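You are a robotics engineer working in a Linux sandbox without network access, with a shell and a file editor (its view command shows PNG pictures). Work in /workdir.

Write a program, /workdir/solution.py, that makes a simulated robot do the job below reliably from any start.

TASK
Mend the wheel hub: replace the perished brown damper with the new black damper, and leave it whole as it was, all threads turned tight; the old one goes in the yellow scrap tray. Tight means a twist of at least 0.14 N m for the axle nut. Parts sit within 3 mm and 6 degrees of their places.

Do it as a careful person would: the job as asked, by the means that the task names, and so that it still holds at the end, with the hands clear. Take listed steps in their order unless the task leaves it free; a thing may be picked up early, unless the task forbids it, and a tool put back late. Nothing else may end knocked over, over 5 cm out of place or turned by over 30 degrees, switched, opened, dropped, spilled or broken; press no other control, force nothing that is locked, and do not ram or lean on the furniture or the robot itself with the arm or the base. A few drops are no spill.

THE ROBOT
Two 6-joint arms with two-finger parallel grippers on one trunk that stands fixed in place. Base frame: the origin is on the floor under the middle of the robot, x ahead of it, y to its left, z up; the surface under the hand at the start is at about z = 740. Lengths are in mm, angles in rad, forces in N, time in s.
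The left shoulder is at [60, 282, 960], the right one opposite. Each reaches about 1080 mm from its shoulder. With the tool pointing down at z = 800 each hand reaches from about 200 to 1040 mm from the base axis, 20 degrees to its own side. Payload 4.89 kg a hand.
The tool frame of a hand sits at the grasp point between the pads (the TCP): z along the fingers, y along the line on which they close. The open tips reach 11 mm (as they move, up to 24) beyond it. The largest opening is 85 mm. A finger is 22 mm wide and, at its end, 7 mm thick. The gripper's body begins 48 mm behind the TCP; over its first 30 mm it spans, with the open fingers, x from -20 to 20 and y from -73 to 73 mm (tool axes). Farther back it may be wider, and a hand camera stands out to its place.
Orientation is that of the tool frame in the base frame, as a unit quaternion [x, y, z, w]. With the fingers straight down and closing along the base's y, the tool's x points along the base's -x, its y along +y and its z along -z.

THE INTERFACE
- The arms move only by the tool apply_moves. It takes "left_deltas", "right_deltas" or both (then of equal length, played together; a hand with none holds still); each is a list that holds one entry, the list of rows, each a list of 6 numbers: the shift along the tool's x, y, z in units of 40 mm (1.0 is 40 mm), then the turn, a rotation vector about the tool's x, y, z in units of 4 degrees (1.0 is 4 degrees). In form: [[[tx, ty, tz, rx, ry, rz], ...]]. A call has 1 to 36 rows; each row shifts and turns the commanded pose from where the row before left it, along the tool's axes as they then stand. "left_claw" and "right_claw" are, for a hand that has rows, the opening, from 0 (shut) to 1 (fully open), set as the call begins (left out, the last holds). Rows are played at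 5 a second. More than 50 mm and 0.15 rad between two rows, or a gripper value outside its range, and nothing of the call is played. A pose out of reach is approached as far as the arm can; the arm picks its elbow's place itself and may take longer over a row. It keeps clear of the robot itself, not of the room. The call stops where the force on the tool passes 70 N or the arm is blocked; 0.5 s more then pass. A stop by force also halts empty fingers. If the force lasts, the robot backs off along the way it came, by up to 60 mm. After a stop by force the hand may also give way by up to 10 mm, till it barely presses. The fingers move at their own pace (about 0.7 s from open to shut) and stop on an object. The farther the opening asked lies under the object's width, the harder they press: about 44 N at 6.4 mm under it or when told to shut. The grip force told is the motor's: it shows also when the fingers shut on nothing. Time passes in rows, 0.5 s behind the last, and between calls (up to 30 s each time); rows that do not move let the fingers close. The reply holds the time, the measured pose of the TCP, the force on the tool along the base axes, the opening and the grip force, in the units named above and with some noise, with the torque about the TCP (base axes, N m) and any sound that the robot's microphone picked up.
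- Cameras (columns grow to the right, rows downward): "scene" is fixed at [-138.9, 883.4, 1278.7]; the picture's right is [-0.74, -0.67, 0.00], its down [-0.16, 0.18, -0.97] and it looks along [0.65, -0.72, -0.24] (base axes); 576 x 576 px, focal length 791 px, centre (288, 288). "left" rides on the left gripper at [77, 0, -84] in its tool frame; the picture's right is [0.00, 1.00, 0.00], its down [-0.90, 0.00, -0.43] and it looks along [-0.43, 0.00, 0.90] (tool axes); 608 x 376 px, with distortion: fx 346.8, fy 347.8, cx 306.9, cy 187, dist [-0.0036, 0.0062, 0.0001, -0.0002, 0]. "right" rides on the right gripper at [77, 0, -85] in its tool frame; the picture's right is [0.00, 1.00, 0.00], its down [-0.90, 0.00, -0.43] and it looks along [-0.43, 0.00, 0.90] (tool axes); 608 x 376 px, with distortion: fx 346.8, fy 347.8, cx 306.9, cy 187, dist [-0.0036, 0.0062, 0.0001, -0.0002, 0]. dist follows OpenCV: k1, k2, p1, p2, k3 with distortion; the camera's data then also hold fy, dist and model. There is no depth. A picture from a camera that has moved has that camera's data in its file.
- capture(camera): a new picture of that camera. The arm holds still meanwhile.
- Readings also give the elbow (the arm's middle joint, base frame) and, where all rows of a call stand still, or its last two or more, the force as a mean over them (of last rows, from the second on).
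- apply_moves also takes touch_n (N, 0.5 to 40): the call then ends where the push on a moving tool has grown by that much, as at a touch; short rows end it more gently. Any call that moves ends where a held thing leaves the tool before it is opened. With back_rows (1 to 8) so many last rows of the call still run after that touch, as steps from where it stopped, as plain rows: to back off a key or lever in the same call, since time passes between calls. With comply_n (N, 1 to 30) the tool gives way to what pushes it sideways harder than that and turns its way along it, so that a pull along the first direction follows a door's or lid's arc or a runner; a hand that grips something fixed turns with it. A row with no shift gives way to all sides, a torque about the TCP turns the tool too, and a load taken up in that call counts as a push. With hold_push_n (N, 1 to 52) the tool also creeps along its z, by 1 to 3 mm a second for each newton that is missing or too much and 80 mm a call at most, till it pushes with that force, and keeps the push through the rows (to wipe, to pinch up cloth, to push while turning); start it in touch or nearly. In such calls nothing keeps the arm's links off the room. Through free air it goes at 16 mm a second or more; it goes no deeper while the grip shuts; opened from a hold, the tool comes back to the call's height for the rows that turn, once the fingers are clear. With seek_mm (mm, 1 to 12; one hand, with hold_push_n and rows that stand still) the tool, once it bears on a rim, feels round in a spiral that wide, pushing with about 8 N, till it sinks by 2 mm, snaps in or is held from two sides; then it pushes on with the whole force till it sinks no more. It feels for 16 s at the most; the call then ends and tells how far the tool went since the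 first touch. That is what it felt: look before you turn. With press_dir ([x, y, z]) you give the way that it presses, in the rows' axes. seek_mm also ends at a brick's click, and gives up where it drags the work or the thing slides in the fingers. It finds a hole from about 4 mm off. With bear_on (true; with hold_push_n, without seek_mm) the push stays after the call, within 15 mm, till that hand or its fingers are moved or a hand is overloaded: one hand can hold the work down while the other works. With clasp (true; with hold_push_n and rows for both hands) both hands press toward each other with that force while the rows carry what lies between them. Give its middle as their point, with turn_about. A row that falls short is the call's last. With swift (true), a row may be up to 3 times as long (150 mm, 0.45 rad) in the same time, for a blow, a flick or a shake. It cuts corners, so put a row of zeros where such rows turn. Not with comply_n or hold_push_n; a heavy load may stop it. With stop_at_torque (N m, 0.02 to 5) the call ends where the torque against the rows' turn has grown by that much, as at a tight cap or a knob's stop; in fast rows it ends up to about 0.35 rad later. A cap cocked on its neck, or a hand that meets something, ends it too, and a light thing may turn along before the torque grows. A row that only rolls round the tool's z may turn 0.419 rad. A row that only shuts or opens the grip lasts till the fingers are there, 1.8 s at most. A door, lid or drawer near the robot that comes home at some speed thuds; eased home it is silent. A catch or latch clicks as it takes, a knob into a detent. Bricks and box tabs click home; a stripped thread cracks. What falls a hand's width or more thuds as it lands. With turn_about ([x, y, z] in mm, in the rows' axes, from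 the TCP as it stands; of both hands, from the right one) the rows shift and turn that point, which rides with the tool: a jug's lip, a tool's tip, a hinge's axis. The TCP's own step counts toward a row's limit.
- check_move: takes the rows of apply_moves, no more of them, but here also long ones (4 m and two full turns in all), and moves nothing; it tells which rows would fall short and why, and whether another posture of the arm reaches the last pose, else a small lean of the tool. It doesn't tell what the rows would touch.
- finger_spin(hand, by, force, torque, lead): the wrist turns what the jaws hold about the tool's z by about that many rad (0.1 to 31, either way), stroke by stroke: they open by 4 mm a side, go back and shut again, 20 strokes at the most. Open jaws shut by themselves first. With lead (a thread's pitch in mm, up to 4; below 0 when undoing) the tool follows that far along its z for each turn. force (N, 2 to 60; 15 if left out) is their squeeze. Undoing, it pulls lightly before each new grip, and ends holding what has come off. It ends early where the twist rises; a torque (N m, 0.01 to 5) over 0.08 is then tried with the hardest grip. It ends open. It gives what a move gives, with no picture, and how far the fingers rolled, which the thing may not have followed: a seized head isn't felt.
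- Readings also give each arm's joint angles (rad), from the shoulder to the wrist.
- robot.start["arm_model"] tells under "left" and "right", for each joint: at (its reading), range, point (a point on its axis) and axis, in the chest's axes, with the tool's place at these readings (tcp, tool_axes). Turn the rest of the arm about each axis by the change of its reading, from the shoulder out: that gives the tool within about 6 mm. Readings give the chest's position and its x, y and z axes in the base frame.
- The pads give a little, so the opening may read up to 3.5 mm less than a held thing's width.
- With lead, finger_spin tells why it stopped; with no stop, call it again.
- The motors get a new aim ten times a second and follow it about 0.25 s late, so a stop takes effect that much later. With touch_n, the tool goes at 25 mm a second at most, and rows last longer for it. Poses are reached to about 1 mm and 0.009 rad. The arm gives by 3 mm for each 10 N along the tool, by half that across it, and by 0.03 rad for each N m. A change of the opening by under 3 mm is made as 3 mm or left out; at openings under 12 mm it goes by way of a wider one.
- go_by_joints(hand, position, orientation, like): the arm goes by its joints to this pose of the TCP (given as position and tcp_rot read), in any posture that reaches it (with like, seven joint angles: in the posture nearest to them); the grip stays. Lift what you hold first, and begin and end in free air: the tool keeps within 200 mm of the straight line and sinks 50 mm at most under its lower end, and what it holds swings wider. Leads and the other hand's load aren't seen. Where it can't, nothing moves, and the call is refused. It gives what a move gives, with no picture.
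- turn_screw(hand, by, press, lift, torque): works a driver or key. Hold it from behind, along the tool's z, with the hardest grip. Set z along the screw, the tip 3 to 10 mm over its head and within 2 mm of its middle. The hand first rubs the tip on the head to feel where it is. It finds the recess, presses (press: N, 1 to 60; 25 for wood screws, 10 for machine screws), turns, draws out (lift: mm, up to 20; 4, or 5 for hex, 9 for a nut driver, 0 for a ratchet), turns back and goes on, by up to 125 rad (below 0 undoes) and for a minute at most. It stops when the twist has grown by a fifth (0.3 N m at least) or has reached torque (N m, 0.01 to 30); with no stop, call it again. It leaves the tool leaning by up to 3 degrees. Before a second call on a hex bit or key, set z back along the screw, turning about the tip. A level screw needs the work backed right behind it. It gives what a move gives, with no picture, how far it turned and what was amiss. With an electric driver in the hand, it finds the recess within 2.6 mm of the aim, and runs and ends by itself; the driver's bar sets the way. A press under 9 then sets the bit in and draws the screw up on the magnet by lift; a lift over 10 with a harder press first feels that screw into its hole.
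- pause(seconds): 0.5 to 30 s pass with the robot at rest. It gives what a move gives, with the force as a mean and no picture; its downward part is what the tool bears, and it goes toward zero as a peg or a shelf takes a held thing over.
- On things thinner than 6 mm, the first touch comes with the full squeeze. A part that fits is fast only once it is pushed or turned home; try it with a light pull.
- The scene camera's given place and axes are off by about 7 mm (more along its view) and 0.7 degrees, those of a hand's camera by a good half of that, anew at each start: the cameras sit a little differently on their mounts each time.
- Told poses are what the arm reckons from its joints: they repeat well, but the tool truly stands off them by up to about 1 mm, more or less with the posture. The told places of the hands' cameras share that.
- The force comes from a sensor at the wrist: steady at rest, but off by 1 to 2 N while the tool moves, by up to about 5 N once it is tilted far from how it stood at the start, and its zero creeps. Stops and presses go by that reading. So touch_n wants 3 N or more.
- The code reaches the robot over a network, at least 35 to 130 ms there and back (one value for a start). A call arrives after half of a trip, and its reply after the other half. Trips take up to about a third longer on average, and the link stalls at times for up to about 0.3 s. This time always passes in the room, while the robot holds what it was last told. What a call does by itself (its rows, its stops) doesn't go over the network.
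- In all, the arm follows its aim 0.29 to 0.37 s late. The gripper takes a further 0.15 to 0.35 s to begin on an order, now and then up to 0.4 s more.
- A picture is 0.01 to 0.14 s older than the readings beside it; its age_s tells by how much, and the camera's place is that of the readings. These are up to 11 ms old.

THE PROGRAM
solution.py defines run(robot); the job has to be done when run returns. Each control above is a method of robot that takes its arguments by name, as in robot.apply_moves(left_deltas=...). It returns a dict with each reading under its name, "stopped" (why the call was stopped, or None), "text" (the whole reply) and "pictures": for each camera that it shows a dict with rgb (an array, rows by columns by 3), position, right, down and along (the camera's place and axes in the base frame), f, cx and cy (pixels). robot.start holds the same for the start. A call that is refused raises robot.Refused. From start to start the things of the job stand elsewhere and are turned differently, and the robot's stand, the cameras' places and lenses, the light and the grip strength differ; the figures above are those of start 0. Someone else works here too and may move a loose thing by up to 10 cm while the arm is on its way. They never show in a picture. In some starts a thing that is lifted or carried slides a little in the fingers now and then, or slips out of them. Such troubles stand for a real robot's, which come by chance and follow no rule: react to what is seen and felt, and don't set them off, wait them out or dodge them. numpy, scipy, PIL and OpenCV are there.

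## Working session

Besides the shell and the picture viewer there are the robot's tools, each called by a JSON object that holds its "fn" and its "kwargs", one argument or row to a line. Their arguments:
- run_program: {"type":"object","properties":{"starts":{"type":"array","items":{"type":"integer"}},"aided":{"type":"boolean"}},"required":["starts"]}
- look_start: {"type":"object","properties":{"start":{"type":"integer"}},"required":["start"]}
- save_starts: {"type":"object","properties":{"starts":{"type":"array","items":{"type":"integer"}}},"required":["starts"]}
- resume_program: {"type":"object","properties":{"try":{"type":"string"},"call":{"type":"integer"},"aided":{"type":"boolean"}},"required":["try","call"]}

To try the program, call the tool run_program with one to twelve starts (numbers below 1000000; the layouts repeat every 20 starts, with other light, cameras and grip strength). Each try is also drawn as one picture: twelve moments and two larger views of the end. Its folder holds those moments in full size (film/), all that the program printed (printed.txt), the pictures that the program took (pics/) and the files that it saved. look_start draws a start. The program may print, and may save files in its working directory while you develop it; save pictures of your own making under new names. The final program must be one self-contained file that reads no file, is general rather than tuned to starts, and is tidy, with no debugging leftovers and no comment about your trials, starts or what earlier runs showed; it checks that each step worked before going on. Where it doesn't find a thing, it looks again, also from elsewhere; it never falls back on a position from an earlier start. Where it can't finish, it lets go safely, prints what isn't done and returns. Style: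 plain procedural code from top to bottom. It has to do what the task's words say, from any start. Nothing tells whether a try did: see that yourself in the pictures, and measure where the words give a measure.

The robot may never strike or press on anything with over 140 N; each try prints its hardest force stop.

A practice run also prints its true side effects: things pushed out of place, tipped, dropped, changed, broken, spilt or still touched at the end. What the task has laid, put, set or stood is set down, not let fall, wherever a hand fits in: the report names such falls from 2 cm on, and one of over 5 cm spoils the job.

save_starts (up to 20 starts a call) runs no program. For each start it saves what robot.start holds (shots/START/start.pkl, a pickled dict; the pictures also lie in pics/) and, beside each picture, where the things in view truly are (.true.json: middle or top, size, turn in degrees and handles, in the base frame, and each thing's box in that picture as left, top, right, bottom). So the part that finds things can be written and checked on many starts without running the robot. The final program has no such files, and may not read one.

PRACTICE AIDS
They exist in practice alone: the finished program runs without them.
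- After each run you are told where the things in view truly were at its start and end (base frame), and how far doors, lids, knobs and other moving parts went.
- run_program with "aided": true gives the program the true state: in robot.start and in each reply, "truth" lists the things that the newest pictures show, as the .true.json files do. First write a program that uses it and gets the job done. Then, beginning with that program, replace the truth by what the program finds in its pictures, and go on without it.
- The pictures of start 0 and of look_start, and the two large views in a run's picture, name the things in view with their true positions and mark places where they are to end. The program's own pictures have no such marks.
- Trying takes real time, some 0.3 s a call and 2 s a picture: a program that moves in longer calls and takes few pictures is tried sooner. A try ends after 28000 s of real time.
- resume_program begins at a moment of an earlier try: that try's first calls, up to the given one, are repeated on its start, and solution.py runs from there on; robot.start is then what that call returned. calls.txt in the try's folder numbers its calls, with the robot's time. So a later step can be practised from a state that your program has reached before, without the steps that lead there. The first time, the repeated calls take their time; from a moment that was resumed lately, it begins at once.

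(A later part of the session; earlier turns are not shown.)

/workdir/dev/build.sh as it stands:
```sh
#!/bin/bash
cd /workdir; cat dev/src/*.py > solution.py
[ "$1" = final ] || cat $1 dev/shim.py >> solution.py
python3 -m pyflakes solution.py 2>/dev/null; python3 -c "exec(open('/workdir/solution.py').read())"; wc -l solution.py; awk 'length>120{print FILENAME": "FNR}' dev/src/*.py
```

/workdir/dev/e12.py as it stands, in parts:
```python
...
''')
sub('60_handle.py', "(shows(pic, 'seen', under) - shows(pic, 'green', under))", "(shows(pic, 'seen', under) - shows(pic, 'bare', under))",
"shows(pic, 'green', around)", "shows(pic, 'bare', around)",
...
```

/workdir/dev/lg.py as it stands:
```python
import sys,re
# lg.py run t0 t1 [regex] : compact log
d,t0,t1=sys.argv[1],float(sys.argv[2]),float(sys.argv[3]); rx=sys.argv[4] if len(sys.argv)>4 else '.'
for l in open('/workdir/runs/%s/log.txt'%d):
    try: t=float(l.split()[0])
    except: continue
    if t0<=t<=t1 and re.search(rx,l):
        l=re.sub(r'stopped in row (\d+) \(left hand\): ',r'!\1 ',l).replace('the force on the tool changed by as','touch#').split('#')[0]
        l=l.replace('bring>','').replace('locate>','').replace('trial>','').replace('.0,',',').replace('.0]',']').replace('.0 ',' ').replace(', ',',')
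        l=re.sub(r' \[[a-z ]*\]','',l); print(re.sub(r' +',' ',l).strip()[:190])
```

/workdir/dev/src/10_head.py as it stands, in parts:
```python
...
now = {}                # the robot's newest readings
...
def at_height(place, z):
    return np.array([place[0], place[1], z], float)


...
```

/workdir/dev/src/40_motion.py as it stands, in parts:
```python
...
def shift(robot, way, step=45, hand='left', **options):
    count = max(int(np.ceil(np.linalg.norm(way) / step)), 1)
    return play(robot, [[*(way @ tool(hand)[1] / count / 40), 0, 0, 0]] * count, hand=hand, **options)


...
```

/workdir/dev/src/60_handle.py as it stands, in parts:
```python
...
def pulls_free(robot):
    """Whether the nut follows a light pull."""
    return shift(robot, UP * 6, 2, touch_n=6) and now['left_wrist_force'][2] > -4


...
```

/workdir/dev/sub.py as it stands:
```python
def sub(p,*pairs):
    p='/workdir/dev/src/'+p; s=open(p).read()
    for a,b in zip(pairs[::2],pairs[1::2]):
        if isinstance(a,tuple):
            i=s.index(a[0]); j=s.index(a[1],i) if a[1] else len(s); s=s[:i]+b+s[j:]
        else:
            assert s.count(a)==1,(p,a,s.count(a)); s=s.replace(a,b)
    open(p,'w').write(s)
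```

{"fn": "run_program", "kwargs": {
  "starts": [11,28,35,39,44,47,38,37],
  "aided": true
}}

```text
start 11: the program ran to its end; ended at 199 s after 132 calls; force stops 0; side effects: none; picture: runs/019_start11/film.png
truly, at the start (base frame, mm): black damper middle [520.0, 183.0, 753.0], turned -145.0 degrees; sprocket carrier middle [487.0, 305.0, 836.0], turned -90.0 degrees; dust cover middle [487.0, 305.0, 867.0], turned -90.0 degrees; axle spacer middle [487.0, 305.0, 882.0], turned -90.0 degrees; thick washer middle [487.0, 305.0, 893.0], turned -90.0 degrees; axle nut middle [487.0, 305.0, 900.0], turned -90.0 degrees; hub scrap top [394.0, 51.0, 744.0], turned 170.0 degrees; yellow scrap tray middle [394.0, 51.0, 757.0], turned 170.0 degrees; leaflet middle [704.0, 359.0, 873.0], turned -93.0 degrees
truly, at the end (base frame, mm): black damper middle [520.0, 183.0, 753.0], turned -145.0 degrees; sprocket carrier middle [487.0, 305.0, 836.0], turned -90.0 degrees; dust cover middle [487.0, 305.0, 867.0], turned -90.0 degrees; axle spacer middle [487.0, 305.0, 882.0], turned -90.0 degrees; thick washer middle [487.0, 305.0, 893.0], turned -90.0 degrees; axle nut middle [459.0, 428.0, 745.0], turned -180.0 degrees; hub scrap top [394.0, 51.0, 744.0], turned 170.0 degrees; leaflet middle [704.0, 359.0, 873.0], turned -93.0 degrees; ribbed board middle [347.0, 505.0, 748.0], turned -90.0 degrees; white slide middle [352.0, -585.0, 757.0], turned 0.0 degrees; ramp plate middle [499.0, -635.0, 764.0], turned -65.0 degrees; white slide middle [352.0, -635.0, 757.0], turned 0.0 degrees
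Traceback (most recent call last):
  File "solution.py", line 1331, in run
    try: _run(_R(robot))
         ~~~~^^^^^^^^^^^
  File "solution.py", line 1272, in run
    bring(robot,name,'bench'); trial(name,'bench',{'carrier':0,'washer':2,'cover':2}.get(name,4))
                               ~~~~~^^^^^^^^^^^^^^^^^^^^^^^^^^^^^^^^^^^^^^^^^^^^^^^^^^^^^^^^^^^^^
  File "solution.py", line 1266, in trial
    t=now['t']; overview(robot,known[name][0]); a=_tr(name); c=len(_LOG); a='r%.0f '%np.linalg.norm(w)+' '.join(a.split(' ')[-3::2])
                                                                                                    ^
NameError: name 'w' is not defined. Did you mean: '_w'?

t 199.0 22 search new damper; 28 search tray

start 28: the program ran to its end; ended at 175 s after 96 calls; force stops 0; side effects: none; picture: runs/019_start28/film.png
truly, at the start (base frame, mm): black damper middle [307.0, -97.0, 753.0], turned 128.0 degrees; sprocket carrier middle [437.0, 205.0, 836.0], turned -90.0 degrees; dust cover middle [437.0, 205.0, 867.0], turned -90.0 degrees; axle spacer middle [437.0, 205.0, 882.0], turned -90.0 degrees; thick washer middle [437.0, 205.0, 893.0], turned -90.0 degrees; axle nut middle [437.0, 205.0, 900.0], turned -90.0 degrees; hub scrap top [436.0, 1.0, 744.0], turned -10.0 degrees; leaflet middle [662.0, 325.0, 873.0], turned -91.0 degrees; yellow scrap tray middle [436.0, 1.0, 757.0], turned -10.0 degrees
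truly, at the end (base frame, mm): black damper middle [307.0, -97.0, 753.0], turned 128.0 degrees; sprocket carrier middle [437.0, 205.0, 836.0], turned -90.0 degrees; dust cover middle [437.0, 205.0, 867.0], turned -90.0 degrees; axle spacer middle [437.0, 205.0, 882.0], turned -90.0 degrees; thick washer middle [437.0, 205.0, 893.0], turned -90.0 degrees; axle nut middle [389.0, 385.0, 745.0], turned -121.0 degrees; hub scrap top [436.0, 1.0, 744.0], turned -10.0 degrees; ribbed board middle [297.0, 405.0, 748.0], turned -90.0 degrees; leaflet middle [662.0, 325.0, 873.0], turned -91.0 degrees; leaflet middle [686.0, -535.0, 873.0], turned -90.0 degrees; green roller middle [452.0, -370.0, 758.0], turned -90.0 degrees; green roller middle [387.0, -370.0, 758.0], turned -90.0 degrees
Traceback (most recent call last):
  File "solution.py", line 1331, in run
    try: _run(_R(robot))
         ~~~~^^^^^^^^^^^
  File "solution.py", line 1272, in run
    bring(robot,name,'bench'); trial(name,'bench',{'carrier':0,'washer':2,'cover':2}.get(name,4))
                               ~~~~~^^^^^^^^^^^^^^^^^^^^^^^^^^^^^^^^^^^^^^^^^^^^^^^^^^^^^^^^^^^^^
  File "solution.py", line 1266, in trial
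    t=now['t']; overview(robot,known[name][0]); a=_tr(name); c=len(_LOG); a='r%.0f '%np.linalg.norm(w)+' '.join(a.split(' ')[-3::2])
                                                                                                    ^
NameError: name 'w' is not defined. Did you mean: '_w'?

t 174.8 22 search new damper; 28 search tray

start 35: the program ran to its end; ended at 161 s after 102 calls; force stops 0; side effects: none; picture: runs/019_start35/film.png
truly, at the start (base frame, mm): black damper middle [460.0, 45.0, 753.0], turned 94.0 degrees; sprocket carrier middle [587.0, 205.0, 836.0], turned -90.0 degrees; dust cover middle [587.0, 205.0, 867.0], turned -90.0 degrees; axle spacer middle [587.0, 205.0, 882.0], turned -90.0 degrees; thick washer middle [587.0, 205.0, 893.0], turned -90.0 degrees; axle nut middle [587.0, 205.0, 900.0], turned -90.0 degrees; hub scrap top [627.0, -45.0, 744.0], turned -90.0 degrees; ribbed board middle [447.0, 405.0, 748.0], turned -90.0 degrees
truly, at the end (base frame, mm): black damper middle [460.0, 45.0, 753.0], turned 94.0 degrees; sprocket carrier middle [587.0, 205.0, 836.0], turned -90.0 degrees; dust cover middle [587.0, 205.0, 867.0], turned -90.0 degrees; axle spacer middle [587.0, 205.0, 882.0], turned -90.0 degrees; thick washer middle [587.0, 205.0, 893.0], turned -90.0 degrees; axle nut middle [558.0, 315.0, 745.0], turned 161.0 degrees; hub scrap top [627.0, -45.0, 744.0], turned -90.0 degrees; leaflet middle [808.0, 322.0, 873.0], turned -91.0 degrees; ribbed board middle [447.0, 405.0, 748.0], turned -90.0 degrees
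Traceback (most recent call last):
  File "solution.py", line 1331, in run
    try: _run(_R(robot))
         ~~~~^^^^^^^^^^^
  File "solution.py", line 1272, in run
    bring(robot,name,'bench'); trial(name,'bench',{'carrier':0,'washer':2,'cover':2}.get(name,4))
                               ~~~~~^^^^^^^^^^^^^^^^^^^^^^^^^^^^^^^^^^^^^^^^^^^^^^^^^^^^^^^^^^^^^
  File "solution.py", line 1266, in trial
    t=now['t']; overview(robot,known[name][0]); a=_tr(name); c=len(_LOG); a='r%.0f '%np.linalg.norm(w)+' '.join(a.split(' ')[-3::2])
                                                                                                    ^
NameError: name 'w' is not defined. Did you mean: '_w'?

t 161.1 20 search new damper; 26 search tray

start 39: the program ran to its end; ended at 180 s after 101 calls; force stops 0; side effects: none; picture: runs/019_start39/film.png
truly, at the start (base frame, mm): black damper middle [501.0, 68.0, 753.0], turned -163.0 degrees; sprocket carrier middle [637.0, 55.0, 836.0], turned -90.0 degrees; dust cover middle [637.0, 55.0, 867.0], turned -90.0 degrees; axle spacer middle [637.0, 55.0, 882.0], turned -90.0 degrees; thick washer middle [637.0, 55.0, 893.0], turned -90.0 degrees; axle nut middle [637.0, 55.0, 900.0], turned -90.0 degrees; hub scrap top [548.0, -228.0, 744.0], turned 78.0 degrees; yellow scrap tray middle [548.0, -228.0, 757.0], turned 78.0 degrees; ribbed board middle [497.0, 255.0, 748.0], turned -90.0 degrees; green roller middle [587.0, -450.0, 758.0], turned -90.0 degrees; green roller middle [652.0, -450.0, 758.0], turned -90.0 degrees; green roller middle [522.0, -450.0, 758.0], turned -90.0 degrees; leaflet middle [848.0, 116.0, 873.0], turned -88.0 degrees
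truly, at the end (base frame, mm): black damper middle [501.0, 68.0, 753.0], turned -163.0 degrees; sprocket carrier middle [637.0, 55.0, 836.0], turned -90.0 degrees; dust cover middle [637.0, 55.0, 867.0], turned -90.0 degrees; axle spacer middle [637.0, 55.0, 882.0], turned -90.0 degrees; thick washer middle [637.0, 55.0, 893.0], turned -90.0 degrees; axle nut middle [633.0, 158.0, 745.0], turned -7.0 degrees; hub scrap top [548.0, -228.0, 744.0], turned 78.0 degrees; leaflet middle [848.0, 116.0, 873.0], turned -88.0 degrees; ribbed board middle [497.0, 255.0, 748.0], turned -90.0 degrees; green roller middle [522.0, -520.0, 758.0], turned -90.0 degrees; green roller middle [522.0, -450.0, 758.0], turned -90.0 degrees; green roller middle [587.0, -520.0, 758.0], turned -90.0 degrees
Traceback (most recent call last):
  File "solution.py", line 1331, in run
    try: _run(_R(robot))
         ~~~~^^^^^^^^^^^
  File "solution.py", line 1272, in run
    bring(robot,name,'bench'); trial(name,'bench',{'carrier':0,'washer':2,'cover':2}.get(name,4))
                               ~~~~~^^^^^^^^^^^^^^^^^^^^^^^^^^^^^^^^^^^^^^^^^^^^^^^^^^^^^^^^^^^^^
  File "solution.py", line 1266, in trial
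    t=now['t']; overview(robot,known[name][0]); a=_tr(name); c=len(_LOG); a='r%.0f '%np.linalg.norm(w)+' '.join(a.split(' ')[-3::2])
                                                                                                    ^
NameError: name 'w' is not defined. Did you mean: '_w'?

t 180.1 20 search new damper; 27 search tray

start 44: the program ran to its end; ended at 166 s after 99 calls; force stops 0; side effects: none; picture: runs/019_start44/film.png
truly, at the start (base frame, mm): black damper middle [544.0, -48.0, 753.0], turned -31.0 degrees; black damper middle [649.0, 105.0, 815.0], turned -180.0 degrees; sprocket carrier middle [687.0, 105.0, 836.0], turned -90.0 degrees; dust cover middle [687.0, 105.0, 867.0], turned -90.0 degrees; axle spacer middle [687.0, 105.0, 882.0], turned -90.0 degrees; thick washer middle [687.0, 105.0, 893.0], turned -90.0 degrees; axle nut middle [687.0, 105.0, 900.0], turned -90.0 degrees; perished brown damper middle [687.0, 67.0, 815.0], turned -90.0 degrees; hub scrap top [727.0, -145.0, 744.0], turned -90.0 degrees; ribbed board middle [547.0, 305.0, 748.0], turned -90.0 degrees; yellow scrap tray middle [727.0, -145.0, 757.0], turned -90.0 degrees; green roller middle [572.0, -400.0, 758.0], turned -90.0 degrees; green roller middle [637.0, -400.0, 758.0], turned -90.0 degrees
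truly, at the end (base frame, mm): black damper middle [544.0, -48.0, 753.0], turned -31.0 degrees; black damper middle [649.0, 105.0, 815.0], turned -180.0 degrees; sprocket carrier middle [687.0, 105.0, 836.0], turned -90.0 degrees; dust cover middle [687.0, 105.0, 867.0], turned -90.0 degrees; axle spacer middle [687.0, 105.0, 882.0], turned -90.0 degrees; thick washer middle [687.0, 105.0, 893.0], turned -90.0 degrees; axle nut middle [569.0, 194.0, 745.0], turned -167.0 degrees; perished brown damper middle [687.0, 67.0, 815.0], turned -90.0 degrees; hub scrap top [727.0, -145.0, 744.0], turned -90.0 degrees; ribbed board middle [547.0, 305.0, 748.0], turned -90.0 degrees; leaflet middle [928.0, 118.0, 873.0], turned -91.0 degrees; green roller middle [572.0, -470.0, 758.0], turned -90.0 degrees
Traceback (most recent call last):
  File "solution.py", line 1331, in run
    try: _run(_R(robot))
         ~~~~^^^^^^^^^^^
  File "solution.py", line 1272, in run
    bring(robot,name,'bench'); trial(name,'bench',{'carrier':0,'washer':2,'cover':2}.get(name,4))
                               ~~~~~^^^^^^^^^^^^^^^^^^^^^^^^^^^^^^^^^^^^^^^^^^^^^^^^^^^^^^^^^^^^^
  File "solution.py", line 1266, in trial
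    t=now['t']; overview(robot,known[name][0]); a=_tr(name); c=len(_LOG); a='r%.0f '%np.linalg.norm(w)+' '.join(a.split(' ')[-3::2])
                                                                                                    ^
NameError: name 'w' is not defined. Did you mean: '_w'?

t 165.6 20 search new damper; 26 search tray

start 47: the program ran to its end; ended at 167 s after 98 calls; force stops 0; side effects: none; picture: runs/019_start47/film.png
truly, at the start (base frame, mm): black damper middle [449.0, -12.0, 753.0], turned -59.0 degrees; sprocket carrier middle [637.0, 155.0, 836.0], turned -90.0 degrees; dust cover middle [637.0, 155.0, 867.0], turned -90.0 degrees; axle spacer middle [637.0, 155.0, 882.0], turned -90.0 degrees; thick washer middle [637.0, 155.0, 893.0], turned -90.0 degrees; axle nut middle [637.0, 155.0, 900.0], turned -90.0 degrees; hub scrap top [677.0, -95.0, 744.0], turned -90.0 degrees; ribbed board middle [497.0, 355.0, 748.0], turned -90.0 degrees; leaflet middle [857.0, 259.0, 873.0], turned -83.0 degrees
truly, at the end (base frame, mm): black damper middle [449.0, -12.0, 753.0], turned -59.0 degrees; sprocket carrier middle [637.0, 155.0, 836.0], turned -90.0 degrees; dust cover middle [637.0, 155.0, 867.0], turned -90.0 degrees; thick washer middle [637.0, 155.0, 893.0], turned -90.0 degrees; axle nut middle [629.0, 188.0, 846.0], turned 23.0 degrees; hub scrap top [677.0, -95.0, 744.0], turned -90.0 degrees; leaflet middle [857.0, 259.0, 873.0], turned -83.0 degrees; ribbed board middle [497.0, 355.0, 748.0], turned -90.0 degrees; yellow scrap tray middle [677.0, -95.0, 757.0], turned -90.0 degrees; green roller middle [522.0, -420.0, 758.0], turned -90.0 degrees
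Traceback (most recent call last):
  File "solution.py", line 1331, in run
    try: _run(_R(robot))
         ~~~~^^^^^^^^^^^
  File "solution.py", line 1272, in run
    bring(robot,name,'bench'); trial(name,'bench',{'carrier':0,'washer':2,'cover':2}.get(name,4))
                               ~~~~~^^^^^^^^^^^^^^^^^^^^^^^^^^^^^^^^^^^^^^^^^^^^^^^^^^^^^^^^^^^^^
  File "solution.py", line 1266, in trial
    t=now['t']; overview(robot,known[name][0]); a=_tr(name); c=len(_LOG); a='r%.0f '%np.linalg.norm(w)+' '.join(a.split(' ')[-3::2])
                                                                                                    ^
NameError: name 'w' is not defined. Did you mean: '_w'?

t 166.6 21 search new damper; 27 search tray

start 38: the program ran to its end; ended at 204 s after 125 calls; force stops 0; side effects: none; picture: runs/019_start38/film.png
truly, at the start (base frame, mm): black damper middle [608.0, -118.0, 753.0], turned -157.0 degrees; sprocket carrier middle [787.0, 105.0, 836.0], turned -90.0 degrees; dust cover middle [787.0, 105.0, 867.0], turned -90.0 degrees; axle spacer middle [787.0, 105.0, 882.0], turned -90.0 degrees; thick washer middle [787.0, 105.0, 893.0], turned -90.0 degrees; axle nut middle [787.0, 105.0, 900.0], turned -90.0 degrees; hub scrap top [827.0, -145.0, 744.0], turned -90.0 degrees; ribbed board middle [647.0, 305.0, 748.0], turned -90.0 degrees
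truly, at the end (base frame, mm): black damper middle [608.0, -118.0, 753.0], turned -157.0 degrees; sprocket carrier middle [787.0, 105.0, 836.0], turned -90.0 degrees; dust cover middle [787.0, 105.0, 867.0], turned -90.0 degrees; axle spacer middle [787.0, 105.0, 882.0], turned -90.0 degrees; thick washer middle [787.0, 105.0, 893.0], turned -90.0 degrees; axle nut middle [710.0, 221.0, 745.0], turned -167.0 degrees; hub scrap top [827.0, -145.0, 744.0], turned -90.0 degrees; leaflet middle [997.0, 176.0, 873.0], turned -87.0 degrees; ribbed board middle [647.0, 305.0, 748.0], turned -90.0 degrees
Traceback (most recent call last):
  File "solution.py", line 1331, in run
    try: _run(_R(robot))
         ~~~~^^^^^^^^^^^
  File "solution.py", line 1272, in run
    bring(robot,name,'bench'); trial(name,'bench',{'carrier':0,'washer':2,'cover':2}.get(name,4))
                               ~~~~~^^^^^^^^^^^^^^^^^^^^^^^^^^^^^^^^^^^^^^^^^^^^^^^^^^^^^^^^^^^^^
  File "solution.py", line 1266, in trial
    t=now['t']; overview(robot,known[name][0]); a=_tr(name); c=len(_LOG); a='r%.0f '%np.linalg.norm(w)+' '.join(a.split(' ')[-3::2])
                                                                                                    ^
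NameError: name 'w' is not defined. Did you mean: '_w'?

t 203.7 19 search new damper; 31 search tray; 141 search nut

start 37: the program ran to its end; ended at 159 s after 98 calls; force stops 0; side effects: none; picture: runs/019_start37/film.png
truly, at the start (base frame, mm): black damper middle [495.0, 110.0, 753.0], turned -118.0 degrees; sprocket carrier middle [487.0, 305.0, 836.0], turned -90.0 degrees; dust cover middle [487.0, 305.0, 867.0], turned -90.0 degrees; axle spacer middle [487.0, 305.0, 882.0], turned -90.0 degrees; thick washer middle [487.0, 305.0, 893.0], turned -90.0 degrees; axle nut middle [487.0, 305.0, 900.0], turned -90.0 degrees; hub scrap top [324.0, 211.0, 744.0], turned 9.0 degrees; leaflet middle [694.0, 435.0, 873.0], turned -90.0 degrees; yellow scrap tray middle [324.0, 211.0, 757.0], turned 9.0 degrees; green roller middle [502.0, -200.0, 758.0], turned -90.0 degrees; green roller middle [437.0, -200.0, 758.0], turned -90.0 degrees; ribbed board middle [347.0, 505.0, 748.0], turned -90.0 degrees; green roller middle [372.0, -200.0, 758.0], turned -90.0 degrees
truly, at the end (base frame, mm): black damper middle [495.0, 110.0, 753.0], turned -118.0 degrees; sprocket carrier middle [487.0, 305.0, 836.0], turned -90.0 degrees; dust cover middle [487.0, 305.0, 867.0], turned -90.0 degrees; axle spacer middle [487.0, 305.0, 882.0], turned -90.0 degrees; thick washer middle [487.0, 305.0, 893.0], turned -90.0 degrees; axle nut middle [469.0, 412.0, 750.0], turned -44.0 degrees; hub scrap top [324.0, 211.0, 744.0], turned 9.0 degrees; leaflet middle [694.0, 435.0, 873.0], turned -90.0 degrees; yellow scrap tray middle [324.0, 211.0, 757.0], turned 9.0 degrees; ribbed board middle [347.0, 505.0, 748.0], turned -90.0 degrees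; white slide middle [352.0, -585.0, 757.0], turned 0.0 degrees; ramp plate middle [499.0, -635.0, 764.0], turned -65.0 degrees; white slide middle [352.0, -635.0, 757.0], turned 0.0 degrees
Traceback (most recent call last):
  File "solution.py", line 1331, in run
    try: _run(_R(robot))
         ~~~~^^^^^^^^^^^
  File "solution.py", line 1272, in run
    bring(robot,name,'bench'); trial(name,'bench',{'carrier':0,'washer':2,'cover':2}.get(name,4))
                               ~~~~~^^^^^^^^^^^^^^^^^^^^^^^^^^^^^^^^^^^^^^^^^^^^^^^^^^^^^^^^^^^^^
  File "solution.py", line 1266, in trial
    t=now['t']; overview(robot,known[name][0]); a=_tr(name); c=len(_LOG); a='r%.0f '%np.linalg.norm(w)+' '.join(a.split(' ')[-3::2])
                                                                                                    ^
NameError: name 'w' is not defined. Did you mean: '_w'?

t 159.1 24 search new damper; 30 search tray
```

```bash
cd /workdir/dev; cat > chk.py <<'E'
import dis,builtins,types,re
src=open('/workdir/solution.py').read(); code=compile(src,'solution.py','exec'); g={}; exec(code,g)
def walk(c):
    for i in dis.get_instructions(c):
        if i.opname=='LOAD_GLOBAL' and i.argval not in g and not hasattr(builtins,i.argval): print('UNDEFINED',i.argval,c.co_name)
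    for k in c.co_consts:
        if isinstance(k,types.CodeType): walk(k)
walk(code)
for n in g:
    if not n.startswith('_') and n!='run' and len(re.findall(r'\b%s\b'%n,src))<2: print('UNUSED',n)
E
sed -i 's#^python3 -m pyflakes.*read())";#python3 dev/chk.py;#' build.sh; sed -i "s/a='r%.0f '%np.linalg.norm(w)+' '.join/a=' '.join/" x_drop.py; ./build.sh dev/x_drop.py; cd ..; f(){ echo "== $1"; python3 dev/lg.py $1 $2 $3 "$4" | sed 's/ Mz[-0-9.]*//; s/stops so far: .,the hardest at 70 N;*//' | cut -c1-150; }; f 019_start11 35 180 'pulls_free|unscrew>roll|calibr|take>grip';  f 019_start38 120 165 'pulls_free|let_go|lower|seen_at|sight|stopped'
```

```text
1333 solution.py
== 019_start11
42.4 take>grip p[486.1 305.9 920. ] y0 w18.8 g35 F[0.1,-4.4,0.5] T[487,305] z895 y-90 t0
44.8 unscrew>roll p[486.2 305.7 920. ] y8 w19.2 g34 F[0.4,-4.8,0.1] T[487,305] z895 y-83 t0
53.7 unscrew>roll p[487.3 305.4 922.1] y128 w18.8 g35 F[5.9,-8.1,2] T[487,305] z896 y157 t0
63.7 unscrew>roll p[487.4 305.3 922.7] y128 w18.8 g35 F[4.1,-5.4,2] T[487,305] z896 y37 t0
73.7 unscrew>roll p[487.4 305.6 923.6] y128 w18.8 g35 F[3.5,-5.3,1.6] T[487,305] z897 y-82 t0
83.8 unscrew>roll p[487.3 305.7 924.3] y127 w18.8 g35 F[4.4,-4.4,1.6] T[487,305] z898 y157 t0
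93.6 unscrew>roll p[487.6 305.3 924.5] y128 w18.8 g35 F[7,-8.1,0.7] T[487,305] z899 y37 t0
103.7 unscrew>roll p[487.6 305. 925.9] y128 w18.8 g35 F[4.5,-5.2,1.6] T[487,305] z900 y-82 t0
113.8 unscrew>roll p[487.4 305.3 926.3] y128 w18.8 g35 F[2.2,-7.1,2.8] T[487,305] z901 y157 t0
124.7 unscrew>roll p[487.2 305.7 927.7] y128 w18.8 g35 F[3.9,-5.4,1.7] T[487,305] z901 y37 t0
125.9 unscrew>pulls_free>shift p[487.2 305.8 927.7] y128 w18.8 g35 F[2.6,-3.3,-0.8] T[487,305] z901 y37 t0 !3 touch
135.6 unscrew>roll p[487.1 305.7 928.8] y128 w18.8 g34 F[3.5,-4.7,1.5] T[487,305] z902 y-82 t0
136.9 unscrew>pulls_free>shift p[486.5 305.9 932.5] y128 w18.8 g35 F[5,-4.5,-2] T[486,306] z906 y-82 t0
== 019_start38
126.4 unscrew>pulls_free>shift p[786.1 105.6 927.9] y127 w18.9 g21 F[0.3,0.4,0.4] T[787,105] z902 y-143 t0 !3 touch
138.4 unscrew>pulls_free>shift p[785.7 105.1 934.3] y127 w18.9 g21 F[-0.2,0,-0.1] T[787,105] z908 y157 t0
146.4 sightings nut [[785,105,907],[899,377,750]] (1.9s)
149.5 seen_at nut 0.65 [785.1 104.7 902.5] y44 t0 T[787,105] z902 y164 t0 (0.1s)
151.9 seen_at nut 0.76 [785.2 104.7 902.5] y44.7 t0 T[787,105] z902 y164 t0 (0.1s)
158.8 unscrew>pulls_free>shift p[785.2 104.1 927.7] y15 w19.2 g21 F[-0.1,-0.2,0.7] T[787,105] z902 y165 t0 !3 touch
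```

```bash
cd /workdir/dev; cat > e14.py <<'E'
from sub import sub
sub('60_handle.py', '''    """Whether the nut follows a light pull."""
''', '''    """Whether the nut follows a light pull, once the hand has given way to any side load on it."""
    shift(robot, 0.2 * at_height(now['left_wrist_force'], 0))
''')
E
python3 e14.py; ./build.sh dev/x_drop.py
```

```text
1334 solution.py
```

{"fn": "run_program", "kwargs": {
  "starts": [11,28,35,39,44,47,38,37],
  "aided": true
}}

```text
start 11: the program ran to its end; ended at 886 s after 620 calls; force stops 1, the hardest at 70 N; side effects: none; picture: runs/020_start11/film.png
truly, at the start (base frame, mm): black damper middle [520.0, 183.0, 753.0], turned -145.0 degrees; sprocket carrier middle [487.0, 305.0, 836.0], turned -90.0 degrees; dust cover middle [487.0, 305.0, 867.0], turned -90.0 degrees; axle spacer middle [487.0, 305.0, 882.0], turned -90.0 degrees; thick washer middle [487.0, 305.0, 893.0], turned -90.0 degrees; axle nut middle [487.0, 305.0, 900.0], turned -90.0 degrees; hub scrap top [394.0, 51.0, 744.0], turned 170.0 degrees; yellow scrap tray middle [394.0, 51.0, 757.0], turned 170.0 degrees; leaflet middle [704.0, 359.0, 873.0], turned -93.0 degrees
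truly, at the end (base frame, mm): black damper middle [520.0, 183.0, 753.0], turned -145.0 degrees; black damper middle [525.0, 305.0, 815.0], turned 0.0 degrees; black damper middle [487.0, 343.0, 815.0], turned 90.0 degrees; black damper middle [449.0, 305.0, 815.0], turned 180.0 degrees; sprocket carrier middle [478.0, 622.0, 765.0], turned -90.0 degrees; dust cover middle [327.0, 302.0, 746.0], turned -136.0 degrees; axle spacer middle [316.0, 335.0, 749.0], turned 145.0 degrees; thick washer middle [508.0, 474.0, 742.0], turned 22.0 degrees; axle nut middle [455.0, 531.0, 745.0], turned 31.0 degrees; perished brown damper middle [487.0, 267.0, 815.0], turned -90.0 degrees; hub scrap top [394.0, 51.0, 744.0], turned 170.0 degrees; leaflet middle [704.0, 359.0, 873.0], turned -93.0 degrees; ribbed board middle [347.0, 505.0, 748.0], turned -90.0 degrees; yellow scrap tray middle [394.0, 51.0, 757.0], turned 170.0 degrees; white slide middle [352.0, -585.0, 757.0], turned 0.0 degrees; ramp plate middle [499.0, -635.0, 764.0], turned -65.0 degrees
200 nut #19 z740.0 t0 > 13s t0 | 249 was #29 z841.0 t0 > 29s t0 | 293 was #38 z841.0 t0 > 45s t0 | 393 spa #57 z748.0 t0 > 114s t180 | 560 cov #76 z838.0 t35 > 173s t0 | 748 cov #103 z740.0 t180 > 107s t0 | t 885.5

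start 28: the program ran to its end; ended at 1532 s after 1034 calls; force stops 1, the hardest at 70 N; side effects: hub spacer on the floor; picture: runs/020_start28/film.png
truly, at the start (base frame, mm): black damper middle [307.0, -97.0, 753.0], turned 128.0 degrees; sprocket carrier middle [437.0, 205.0, 836.0], turned -90.0 degrees; dust cover middle [437.0, 205.0, 867.0], turned -90.0 degrees; axle spacer middle [437.0, 205.0, 882.0], turned -90.0 degrees; thick washer middle [437.0, 205.0, 893.0], turned -90.0 degrees; axle nut middle [437.0, 205.0, 900.0], turned -90.0 degrees; hub scrap top [436.0, 1.0, 744.0], turned -10.0 degrees; leaflet middle [662.0, 325.0, 873.0], turned -91.0 degrees; yellow scrap tray middle [436.0, 1.0, 757.0], turned -10.0 degrees
truly, at the end (base frame, mm): black damper middle [307.0, -97.0, 753.0], turned 128.0 degrees; black damper middle [475.0, 205.0, 815.0], turned 0.0 degrees; black damper middle [437.0, 243.0, 815.0], turned 90.0 degrees; black damper middle [399.0, 205.0, 815.0], turned -180.0 degrees; sprocket carrier middle [428.0, 521.0, 765.0], turned -91.0 degrees; dust cover middle [467.0, 430.0, 746.0], turned 99.0 degrees; thick washer middle [457.0, 369.0, 742.0], turned 5.0 degrees; axle nut middle [306.0, 210.0, 745.0], turned -174.0 degrees; perished brown damper middle [437.0, 167.0, 815.0], turned -90.0 degrees; hub scrap top [436.0, 1.0, 744.0], turned -10.0 degrees; leaflet middle [662.0, 325.0, 873.0], turned -91.0 degrees; yellow scrap tray middle [436.0, 1.0, 757.0], turned -10.0 degrees; ribbed board middle [296.0, 405.0, 748.0], turned -90.0 degrees; leaflet middle [686.0, -535.0, 873.0], turned -90.0 degrees; green roller middle [452.0, -370.0, 758.0], turned -90.0 degrees; green roller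 middle [387.0, -370.0, 758.0], turned -90.0 degrees
169 nut #16 z740.0 t180 > 15s t180 | 208 nut #22 z740.0 t0 > 14s t0 | 234 nut #29 z740.0 t180 > 14s t180 | 267 nut #36 z740.0 t180 > 225s t180 | 528 was #62 z740.0 t0 > 48s t0 | 590 was #73 z841.0 t0 > 140s t0 | 764 #120 z841.0 t0 FAIL the spacer does not get to the bench | 1253 cov #196 z841.0 t180 > 106s t0 | 1372 cov #213 z841.0 t0 > 128s t0 | t 1531.6

start 35: the program ran to its end; ended at 1875 s after 1267 calls; force stops 0; side effects: none; picture: runs/020_start35/film.png
truly, at the start (base frame, mm): black damper middle [460.0, 45.0, 753.0], turned 94.0 degrees; sprocket carrier middle [587.0, 205.0, 836.0], turned -90.0 degrees; dust cover middle [587.0, 205.0, 867.0], turned -90.0 degrees; axle spacer middle [587.0, 205.0, 882.0], turned -90.0 degrees; thick washer middle [587.0, 205.0, 893.0], turned -90.0 degrees; axle nut middle [587.0, 205.0, 900.0], turned -90.0 degrees; hub scrap top [627.0, -45.0, 744.0], turned -90.0 degrees; ribbed board middle [447.0, 405.0, 748.0], turned -90.0 degrees
truly, at the end (base frame, mm): black damper middle [460.0, 45.0, 753.0], turned 95.0 degrees; black damper middle [625.0, 205.0, 815.0], turned 0.0 degrees; black damper middle [588.0, 243.0, 815.0], turned 90.0 degrees; black damper middle [549.0, 205.0, 815.0], turned 180.0 degrees; sprocket carrier middle [579.0, 519.0, 765.0], turned -90.0 degrees; dust cover middle [617.0, 429.0, 746.0], turned -15.0 degrees; axle spacer middle [555.0, 573.0, 779.0], turned 100.0 degrees; thick washer middle [598.0, 366.0, 742.0], turned 179.0 degrees; axle nut middle [541.0, 370.0, 745.0], turned -150.0 degrees; perished brown damper middle [587.0, 167.0, 815.0], turned -90.0 degrees; hub scrap top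 [627.0, -45.0, 744.0], turned -90.0 degrees; leaflet middle [808.0, 322.0, 873.0], turned -91.0 degrees; yellow scrap tray middle [627.0, -45.0, 757.0], turned -90.0 degrees; ribbed board middle [447.0, 405.0, 748.0], turned -90.0 degrees; green roller middle [481.0, -379.0, 758.0], turned -90.0 degrees
163 nut #16 z740.0 t0 > 32s t0 | 209 nut #25 z740.0 t180 > 14s t180 | 238 nut #32 z839.0 t22 > 43s t0 | 292 nut #42 z740.0 t0 > 33s t0 | 361 was #54 z740.0 t0 > 11s t0 | 387 was #61 z740.0 t0 > 11s t0 | 430 #71 z841.0 t180 FAIL the spacer was not found | 1375 cov #307 z836.0 t142 > 344s t0 | 1731 cov #345 z841.0 t0 > 113s t0 | t 1874.7

start 39: the program ran to its end; ended at 3400 s after 2110 calls; force stops 0; side effects: none; picture: runs/020_start39/film.png
truly, at the start (base frame, mm): black damper middle [501.0, 68.0, 753.0], turned -163.0 degrees; sprocket carrier middle [637.0, 55.0, 836.0], turned -90.0 degrees; dust cover middle [637.0, 55.0, 867.0], turned -90.0 degrees; axle spacer middle [637.0, 55.0, 882.0], turned -90.0 degrees; thick washer middle [637.0, 55.0, 893.0], turned -90.0 degrees; axle nut middle [637.0, 55.0, 900.0], turned -90.0 degrees; hub scrap top [548.0, -228.0, 744.0], turned 78.0 degrees; yellow scrap tray middle [548.0, -228.0, 757.0], turned 78.0 degrees; ribbed board middle [497.0, 255.0, 748.0], turned -90.0 degrees; green roller middle [587.0, -450.0, 758.0], turned -90.0 degrees; green roller middle [652.0, -450.0, 758.0], turned -90.0 degrees; green roller middle [522.0, -450.0, 758.0], turned -90.0 degrees; leaflet middle [848.0, 116.0, 873.0], turned -88.0 degrees
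truly, at the end (base frame, mm): black damper middle [506.0, 67.0, 753.0], turned -177.0 degrees; black damper middle [676.0, 54.0, 815.0], turned 0.0 degrees; black damper middle [637.0, 93.0, 815.0], turned 90.0 degrees; black damper middle [599.0, 55.0, 815.0], turned 180.0 degrees; sprocket carrier middle [629.0, 371.0, 765.0], turned -90.0 degrees; dust cover middle [470.0, 89.0, 746.0], turned 133.0 degrees; axle spacer middle [614.0, 271.0, 750.0], turned 41.0 degrees; thick washer middle [647.0, 192.0, 742.0], turned -17.0 degrees; axle nut middle [560.0, 192.0, 749.0], turned -23.0 degrees; perished brown damper middle [637.0, 17.0, 815.0], turned -90.0 degrees; hub scrap top [548.0, -228.0, 744.0], turned 78.0 degrees; leaflet middle [852.0, 113.0, 873.0], turned -89.0 degrees; ribbed board middle [496.0, 254.0, 748.0], turned -90.0 degrees; yellow scrap tray middle [548.0, -228.0, 757.0], turned 78.0 degrees; green roller middle [522.0, -520.0, 758.0], turned -90.0 degrees; green roller middle [522.0, -450.0, 758.0], turned -90.0 degrees
180 #15 z740.0 t90 FAIL the nut does not get to the bench | 891 was #137 z740.0 t0 > 33s t0 | 936 was #146 z740.0 t180 > 11s t180 | 981 spa #156 z748.0 t0 > 51s t0 | 1046 spa #166 z740.0 t90 > 72s t180 | 1133 spa #178 z740.0 t180 > 13s t180 | 1157 #185 z841.0 t180 FAIL the spacer was not found | 3106 cov #689 z837.0 t26 > 93s t0 | 3212 cov #703 z841.0 t180 > 152s t0 | t 3399.8

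start 44: the program ran to its end; ended at 1412 s after 943 calls; force stops 1, the hardest at 70 N; side effects: none; picture: runs/020_start44/film.png
truly, at the start (base frame, mm): black damper middle [544.0, -48.0, 753.0], turned -31.0 degrees; black damper middle [649.0, 105.0, 815.0], turned -180.0 degrees; sprocket carrier middle [687.0, 105.0, 836.0], turned -90.0 degrees; dust cover middle [687.0, 105.0, 867.0], turned -90.0 degrees; axle spacer middle [687.0, 105.0, 882.0], turned -90.0 degrees; thick washer middle [687.0, 105.0, 893.0], turned -90.0 degrees; axle nut middle [687.0, 105.0, 900.0], turned -90.0 degrees; perished brown damper middle [687.0, 67.0, 815.0], turned -90.0 degrees; hub scrap top [727.0, -145.0, 744.0], turned -90.0 degrees; ribbed board middle [547.0, 305.0, 748.0], turned -90.0 degrees; yellow scrap tray middle [727.0, -145.0, 757.0], turned -90.0 degrees; green roller middle [572.0, -400.0, 758.0], turned -90.0 degrees; green roller middle [637.0, -400.0, 758.0], turned -90.0 degrees
truly, at the end (base frame, mm): black damper middle [544.0, -48.0, 753.0], turned -31.0 degrees; black damper middle [725.0, 105.0, 815.0], turned 0.0 degrees; black damper middle [687.0, 143.0, 815.0], turned 90.0 degrees; black damper middle [649.0, 104.0, 815.0], turned -180.0 degrees; sprocket carrier middle [677.0, 421.0, 765.0], turned -90.0 degrees; dust cover middle [506.0, 83.0, 746.0], turned -81.0 degrees; thick washer middle [707.0, 269.0, 742.0], turned -46.0 degrees; axle nut middle [516.0, 136.0, 745.0], turned 31.0 degrees; perished brown damper middle [687.0, 67.0, 815.0], turned -90.0 degrees; hub scrap top [727.0, -145.0, 744.0], turned -90.0 degrees; leaflet middle [928.0, 118.0, 873.0], turned -91.0 degrees; yellow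 scrap tray middle [727.0, -145.0, 757.0], turned -90.0 degrees; ribbed board middle [547.0, 305.0, 748.0], turned -90.0 degrees; green roller middle [572.0, -470.0, 758.0], turned -90.0 degrees
160 nut #16 z740.0 t180 > 33s t180 | 202 nut #25 z841.0 t180 > 71s t180 | 285 nut #36 z740.0 t180 > 44s t180 | 339 nut #47 z735.0 t90 > 68s t0 | 442 was #60 z841.0 t0 > 36s t0 | 491 was #69 z841.0 t0 > 29s t0 | 557 spa #81 z736.0 t90 > 91s t0 | 666 #92 z841.0 t0 FAIL the spacer was not found | 979 cov #179 z838.0 t31 > 166s t0 | 1158 cov #198 z841.0 t0 > 219s t0 | t 1411.7

start 47: the program ran to its end; ended at 1761 s after 1154 calls; force stops 1, the hardest at 70 N; side effects: none; picture: runs/020_start47/film.png
truly, at the start (base frame, mm): black damper middle [449.0, -12.0, 753.0], turned -59.0 degrees; sprocket carrier middle [637.0, 155.0, 836.0], turned -90.0 degrees; dust cover middle [637.0, 155.0, 867.0], turned -90.0 degrees; axle spacer middle [637.0, 155.0, 882.0], turned -90.0 degrees; thick washer middle [637.0, 155.0, 893.0], turned -90.0 degrees; axle nut middle [637.0, 155.0, 900.0], turned -90.0 degrees; hub scrap top [677.0, -95.0, 744.0], turned -90.0 degrees; ribbed board middle [497.0, 355.0, 748.0], turned -90.0 degrees; leaflet middle [857.0, 259.0, 873.0], turned -83.0 degrees
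truly, at the end (base frame, mm): black damper middle [449.0, -12.0, 753.0], turned -59.0 degrees; black damper middle [675.0, 154.0, 815.0], turned 0.0 degrees; black damper middle [637.0, 193.0, 815.0], turned 90.0 degrees; black damper middle [599.0, 155.0, 815.0], turned -180.0 degrees; sprocket carrier middle [628.0, 470.0, 765.0], turned -90.0 degrees; axle spacer middle [594.0, 270.0, 750.0], turned -134.0 degrees; thick washer middle [469.0, 187.0, 742.0], turned 70.0 degrees; axle nut middle [620.0, 498.0, 775.0], turned 165.0 degrees; perished brown damper middle [637.0, 117.0, 815.0], turned -90.0 degrees; hub scrap top [677.0, -95.0, 744.0], turned -90.0 degrees; leaflet middle [857.0, 259.0, 873.0], turned -83.0 degrees; yellow scrap tray middle [677.0, -95.0, 757.0], turned -90.0 degrees; ribbed board middle [499.0, 356.0, 748.0], turned -92.0 degrees; green roller middle [522.0, -420.0, 758.0], turned -90.0 degrees
163 nut #16 z841.0 t0 > 78s t0 | 263 nut #27 z740.0 t180 > 34s t180 | 309 #36 z841.0 t180 FAIL the nut does not get to the bench | 623 was #62 z841.0 t0 > 126s t0 | 762 was #102 z839.0 t21 > 50s t0 | 845 spa #115 z736.0 t90 > 105s t0 | 962 spa #128 z841.0 t0 > 45s t0 | 1021 spa #141 z737.0 t90 > 78s T- | 1113 spa #155 z736.0 t90 > 34s t90 | 1190 #169 z841.0 t0 FAIL the cover was not found | t 1761.0

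start 38: the program ran to its end; ended at 1475 s after 1017 calls; force stops 0; side effects: none; picture: runs/020_start38/film.png
truly, at the start (base frame, mm): black damper middle [608.0, -118.0, 753.0], turned -157.0 degrees; sprocket carrier middle [787.0, 105.0, 836.0], turned -90.0 degrees; dust cover middle [787.0, 105.0, 867.0], turned -90.0 degrees; axle spacer middle [787.0, 105.0, 882.0], turned -90.0 degrees; thick washer middle [787.0, 105.0, 893.0], turned -90.0 degrees; axle nut middle [787.0, 105.0, 900.0], turned -90.0 degrees; hub scrap top [827.0, -145.0, 744.0], turned -90.0 degrees; ribbed board middle [647.0, 305.0, 748.0], turned -90.0 degrees
truly, at the end (base frame, mm): black damper middle [608.0, -118.0, 753.0], turned -157.0 degrees; black damper middle [825.0, 105.0, 815.0], turned 0.0 degrees; black damper middle [787.0, 143.0, 815.0], turned 90.0 degrees; black damper middle [749.0, 105.0, 815.0], turned -180.0 degrees; sprocket carrier middle [836.0, 425.0, 765.0], turned -90.0 degrees; dust cover middle [617.0, 135.0, 746.0], turned 68.0 degrees; axle spacer middle [754.0, 388.0, 750.0], turned 80.0 degrees; thick washer middle [806.0, 271.0, 742.0], turned 134.0 degrees; axle nut middle [720.0, 269.0, 745.0], turned -178.0 degrees; perished brown damper middle [787.0, 67.0, 815.0], turned -90.0 degrees; hub scrap top [827.0, -145.0, 744.0], turned -90.0 degrees; leaflet middle [1002.0, 178.0, 873.0], turned -86.0 degrees; ribbed board middle [647.0, 305.0, 748.0], turned -90.0 degrees; yellow scrap tray middle [827.0, -145.0, 757.0], turned -90.0 degrees
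190 nut #19 z740.0 t180 > 14s t180 | 231 nut #25 z740.0 t180 > 64s t180 | 311 nut #36 z740.0 t180 > 18s t180 | 342 nut #43 z740.0 t0 > 13s t0 | 392 was #55 z841.0 t0 > 52s t0 | 459 was #65 z841.0 t0 > 77s t0 | 575 #96 z838.0 t90 FAIL the spacer was not found | 1236 cov #280 z840.0 t169 > 150s t0 | 1399 cov #301 z739.0 t9 > 45s t0 | t 1475.0

start 37: the program ran to its end; ended at 908 s after 644 calls; force stops 0; side effects: none; picture: runs/020_start37/film.png
truly, at the start (base frame, mm): black damper middle [495.0, 110.0, 753.0], turned -118.0 degrees; sprocket carrier middle [487.0, 305.0, 836.0], turned -90.0 degrees; dust cover middle [487.0, 305.0, 867.0], turned -90.0 degrees; axle spacer middle [487.0, 305.0, 882.0], turned -90.0 degrees; thick washer middle [487.0, 305.0, 893.0], turned -90.0 degrees; axle nut middle [487.0, 305.0, 900.0], turned -90.0 degrees; hub scrap top [324.0, 211.0, 744.0], turned 9.0 degrees; leaflet middle [694.0, 435.0, 873.0], turned -90.0 degrees; yellow scrap tray middle [324.0, 211.0, 757.0], turned 9.0 degrees; green roller middle [502.0, -200.0, 758.0], turned -90.0 degrees; green roller middle [437.0, -200.0, 758.0], turned -90.0 degrees; ribbed board middle [347.0, 505.0, 748.0], turned -90.0 degrees; green roller middle [372.0, -200.0, 758.0], turned -90.0 degrees
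truly, at the end (base frame, mm): black damper middle [495.0, 110.0, 753.0], turned -118.0 degrees; black damper middle [525.0, 305.0, 815.0], turned 0.0 degrees; black damper middle [487.0, 343.0, 815.0], turned 90.0 degrees; black damper middle [449.0, 305.0, 815.0], turned 180.0 degrees; sprocket carrier middle [477.0, 619.0, 765.0], turned -90.0 degrees; dust cover middle [281.0, 392.0, 746.0], turned 166.0 degrees; axle spacer middle [281.0, 313.0, 750.0], turned -99.0 degrees; thick washer middle [478.0, 477.0, 742.0], turned -173.0 degrees; axle nut middle [317.0, 340.0, 745.0], turned 60.0 degrees; perished brown damper middle [487.0, 267.0, 815.0], turned -90.0 degrees; hub scrap top [324.0, 211.0, 744.0], turned 9.0 degrees; leaflet middle [694.0, 435.0, 873.0], turned -90.0 degrees; yellow scrap tray middle [324.0, 211.0, 757.0], turned 9.0 degrees; ribbed board middle [347.0, 505.0, 748.0], turned -90.0 degrees; white slide middle [352.0, -585.0, 757.0], turned 0.0 degrees; ramp plate middle [499.0, -635.0, 764.0], turned -65.0 degrees
162 nut #16 z740.0 t0 > 11s t0 | 189 nut #23 z737.0 t47 > 93s t0 | 325 was #40 z740.0 t0 > 42s t0 | 380 was #51 z740.0 t180 > 10s t180 | 425 spa #61 z748.0 t0 > 72s t0 | 508 #75 z736.0 t90 FAIL the spacer does not get to the bench | 776 cov #101 z740.0 t180 > 95s t0 | t 908.1
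```

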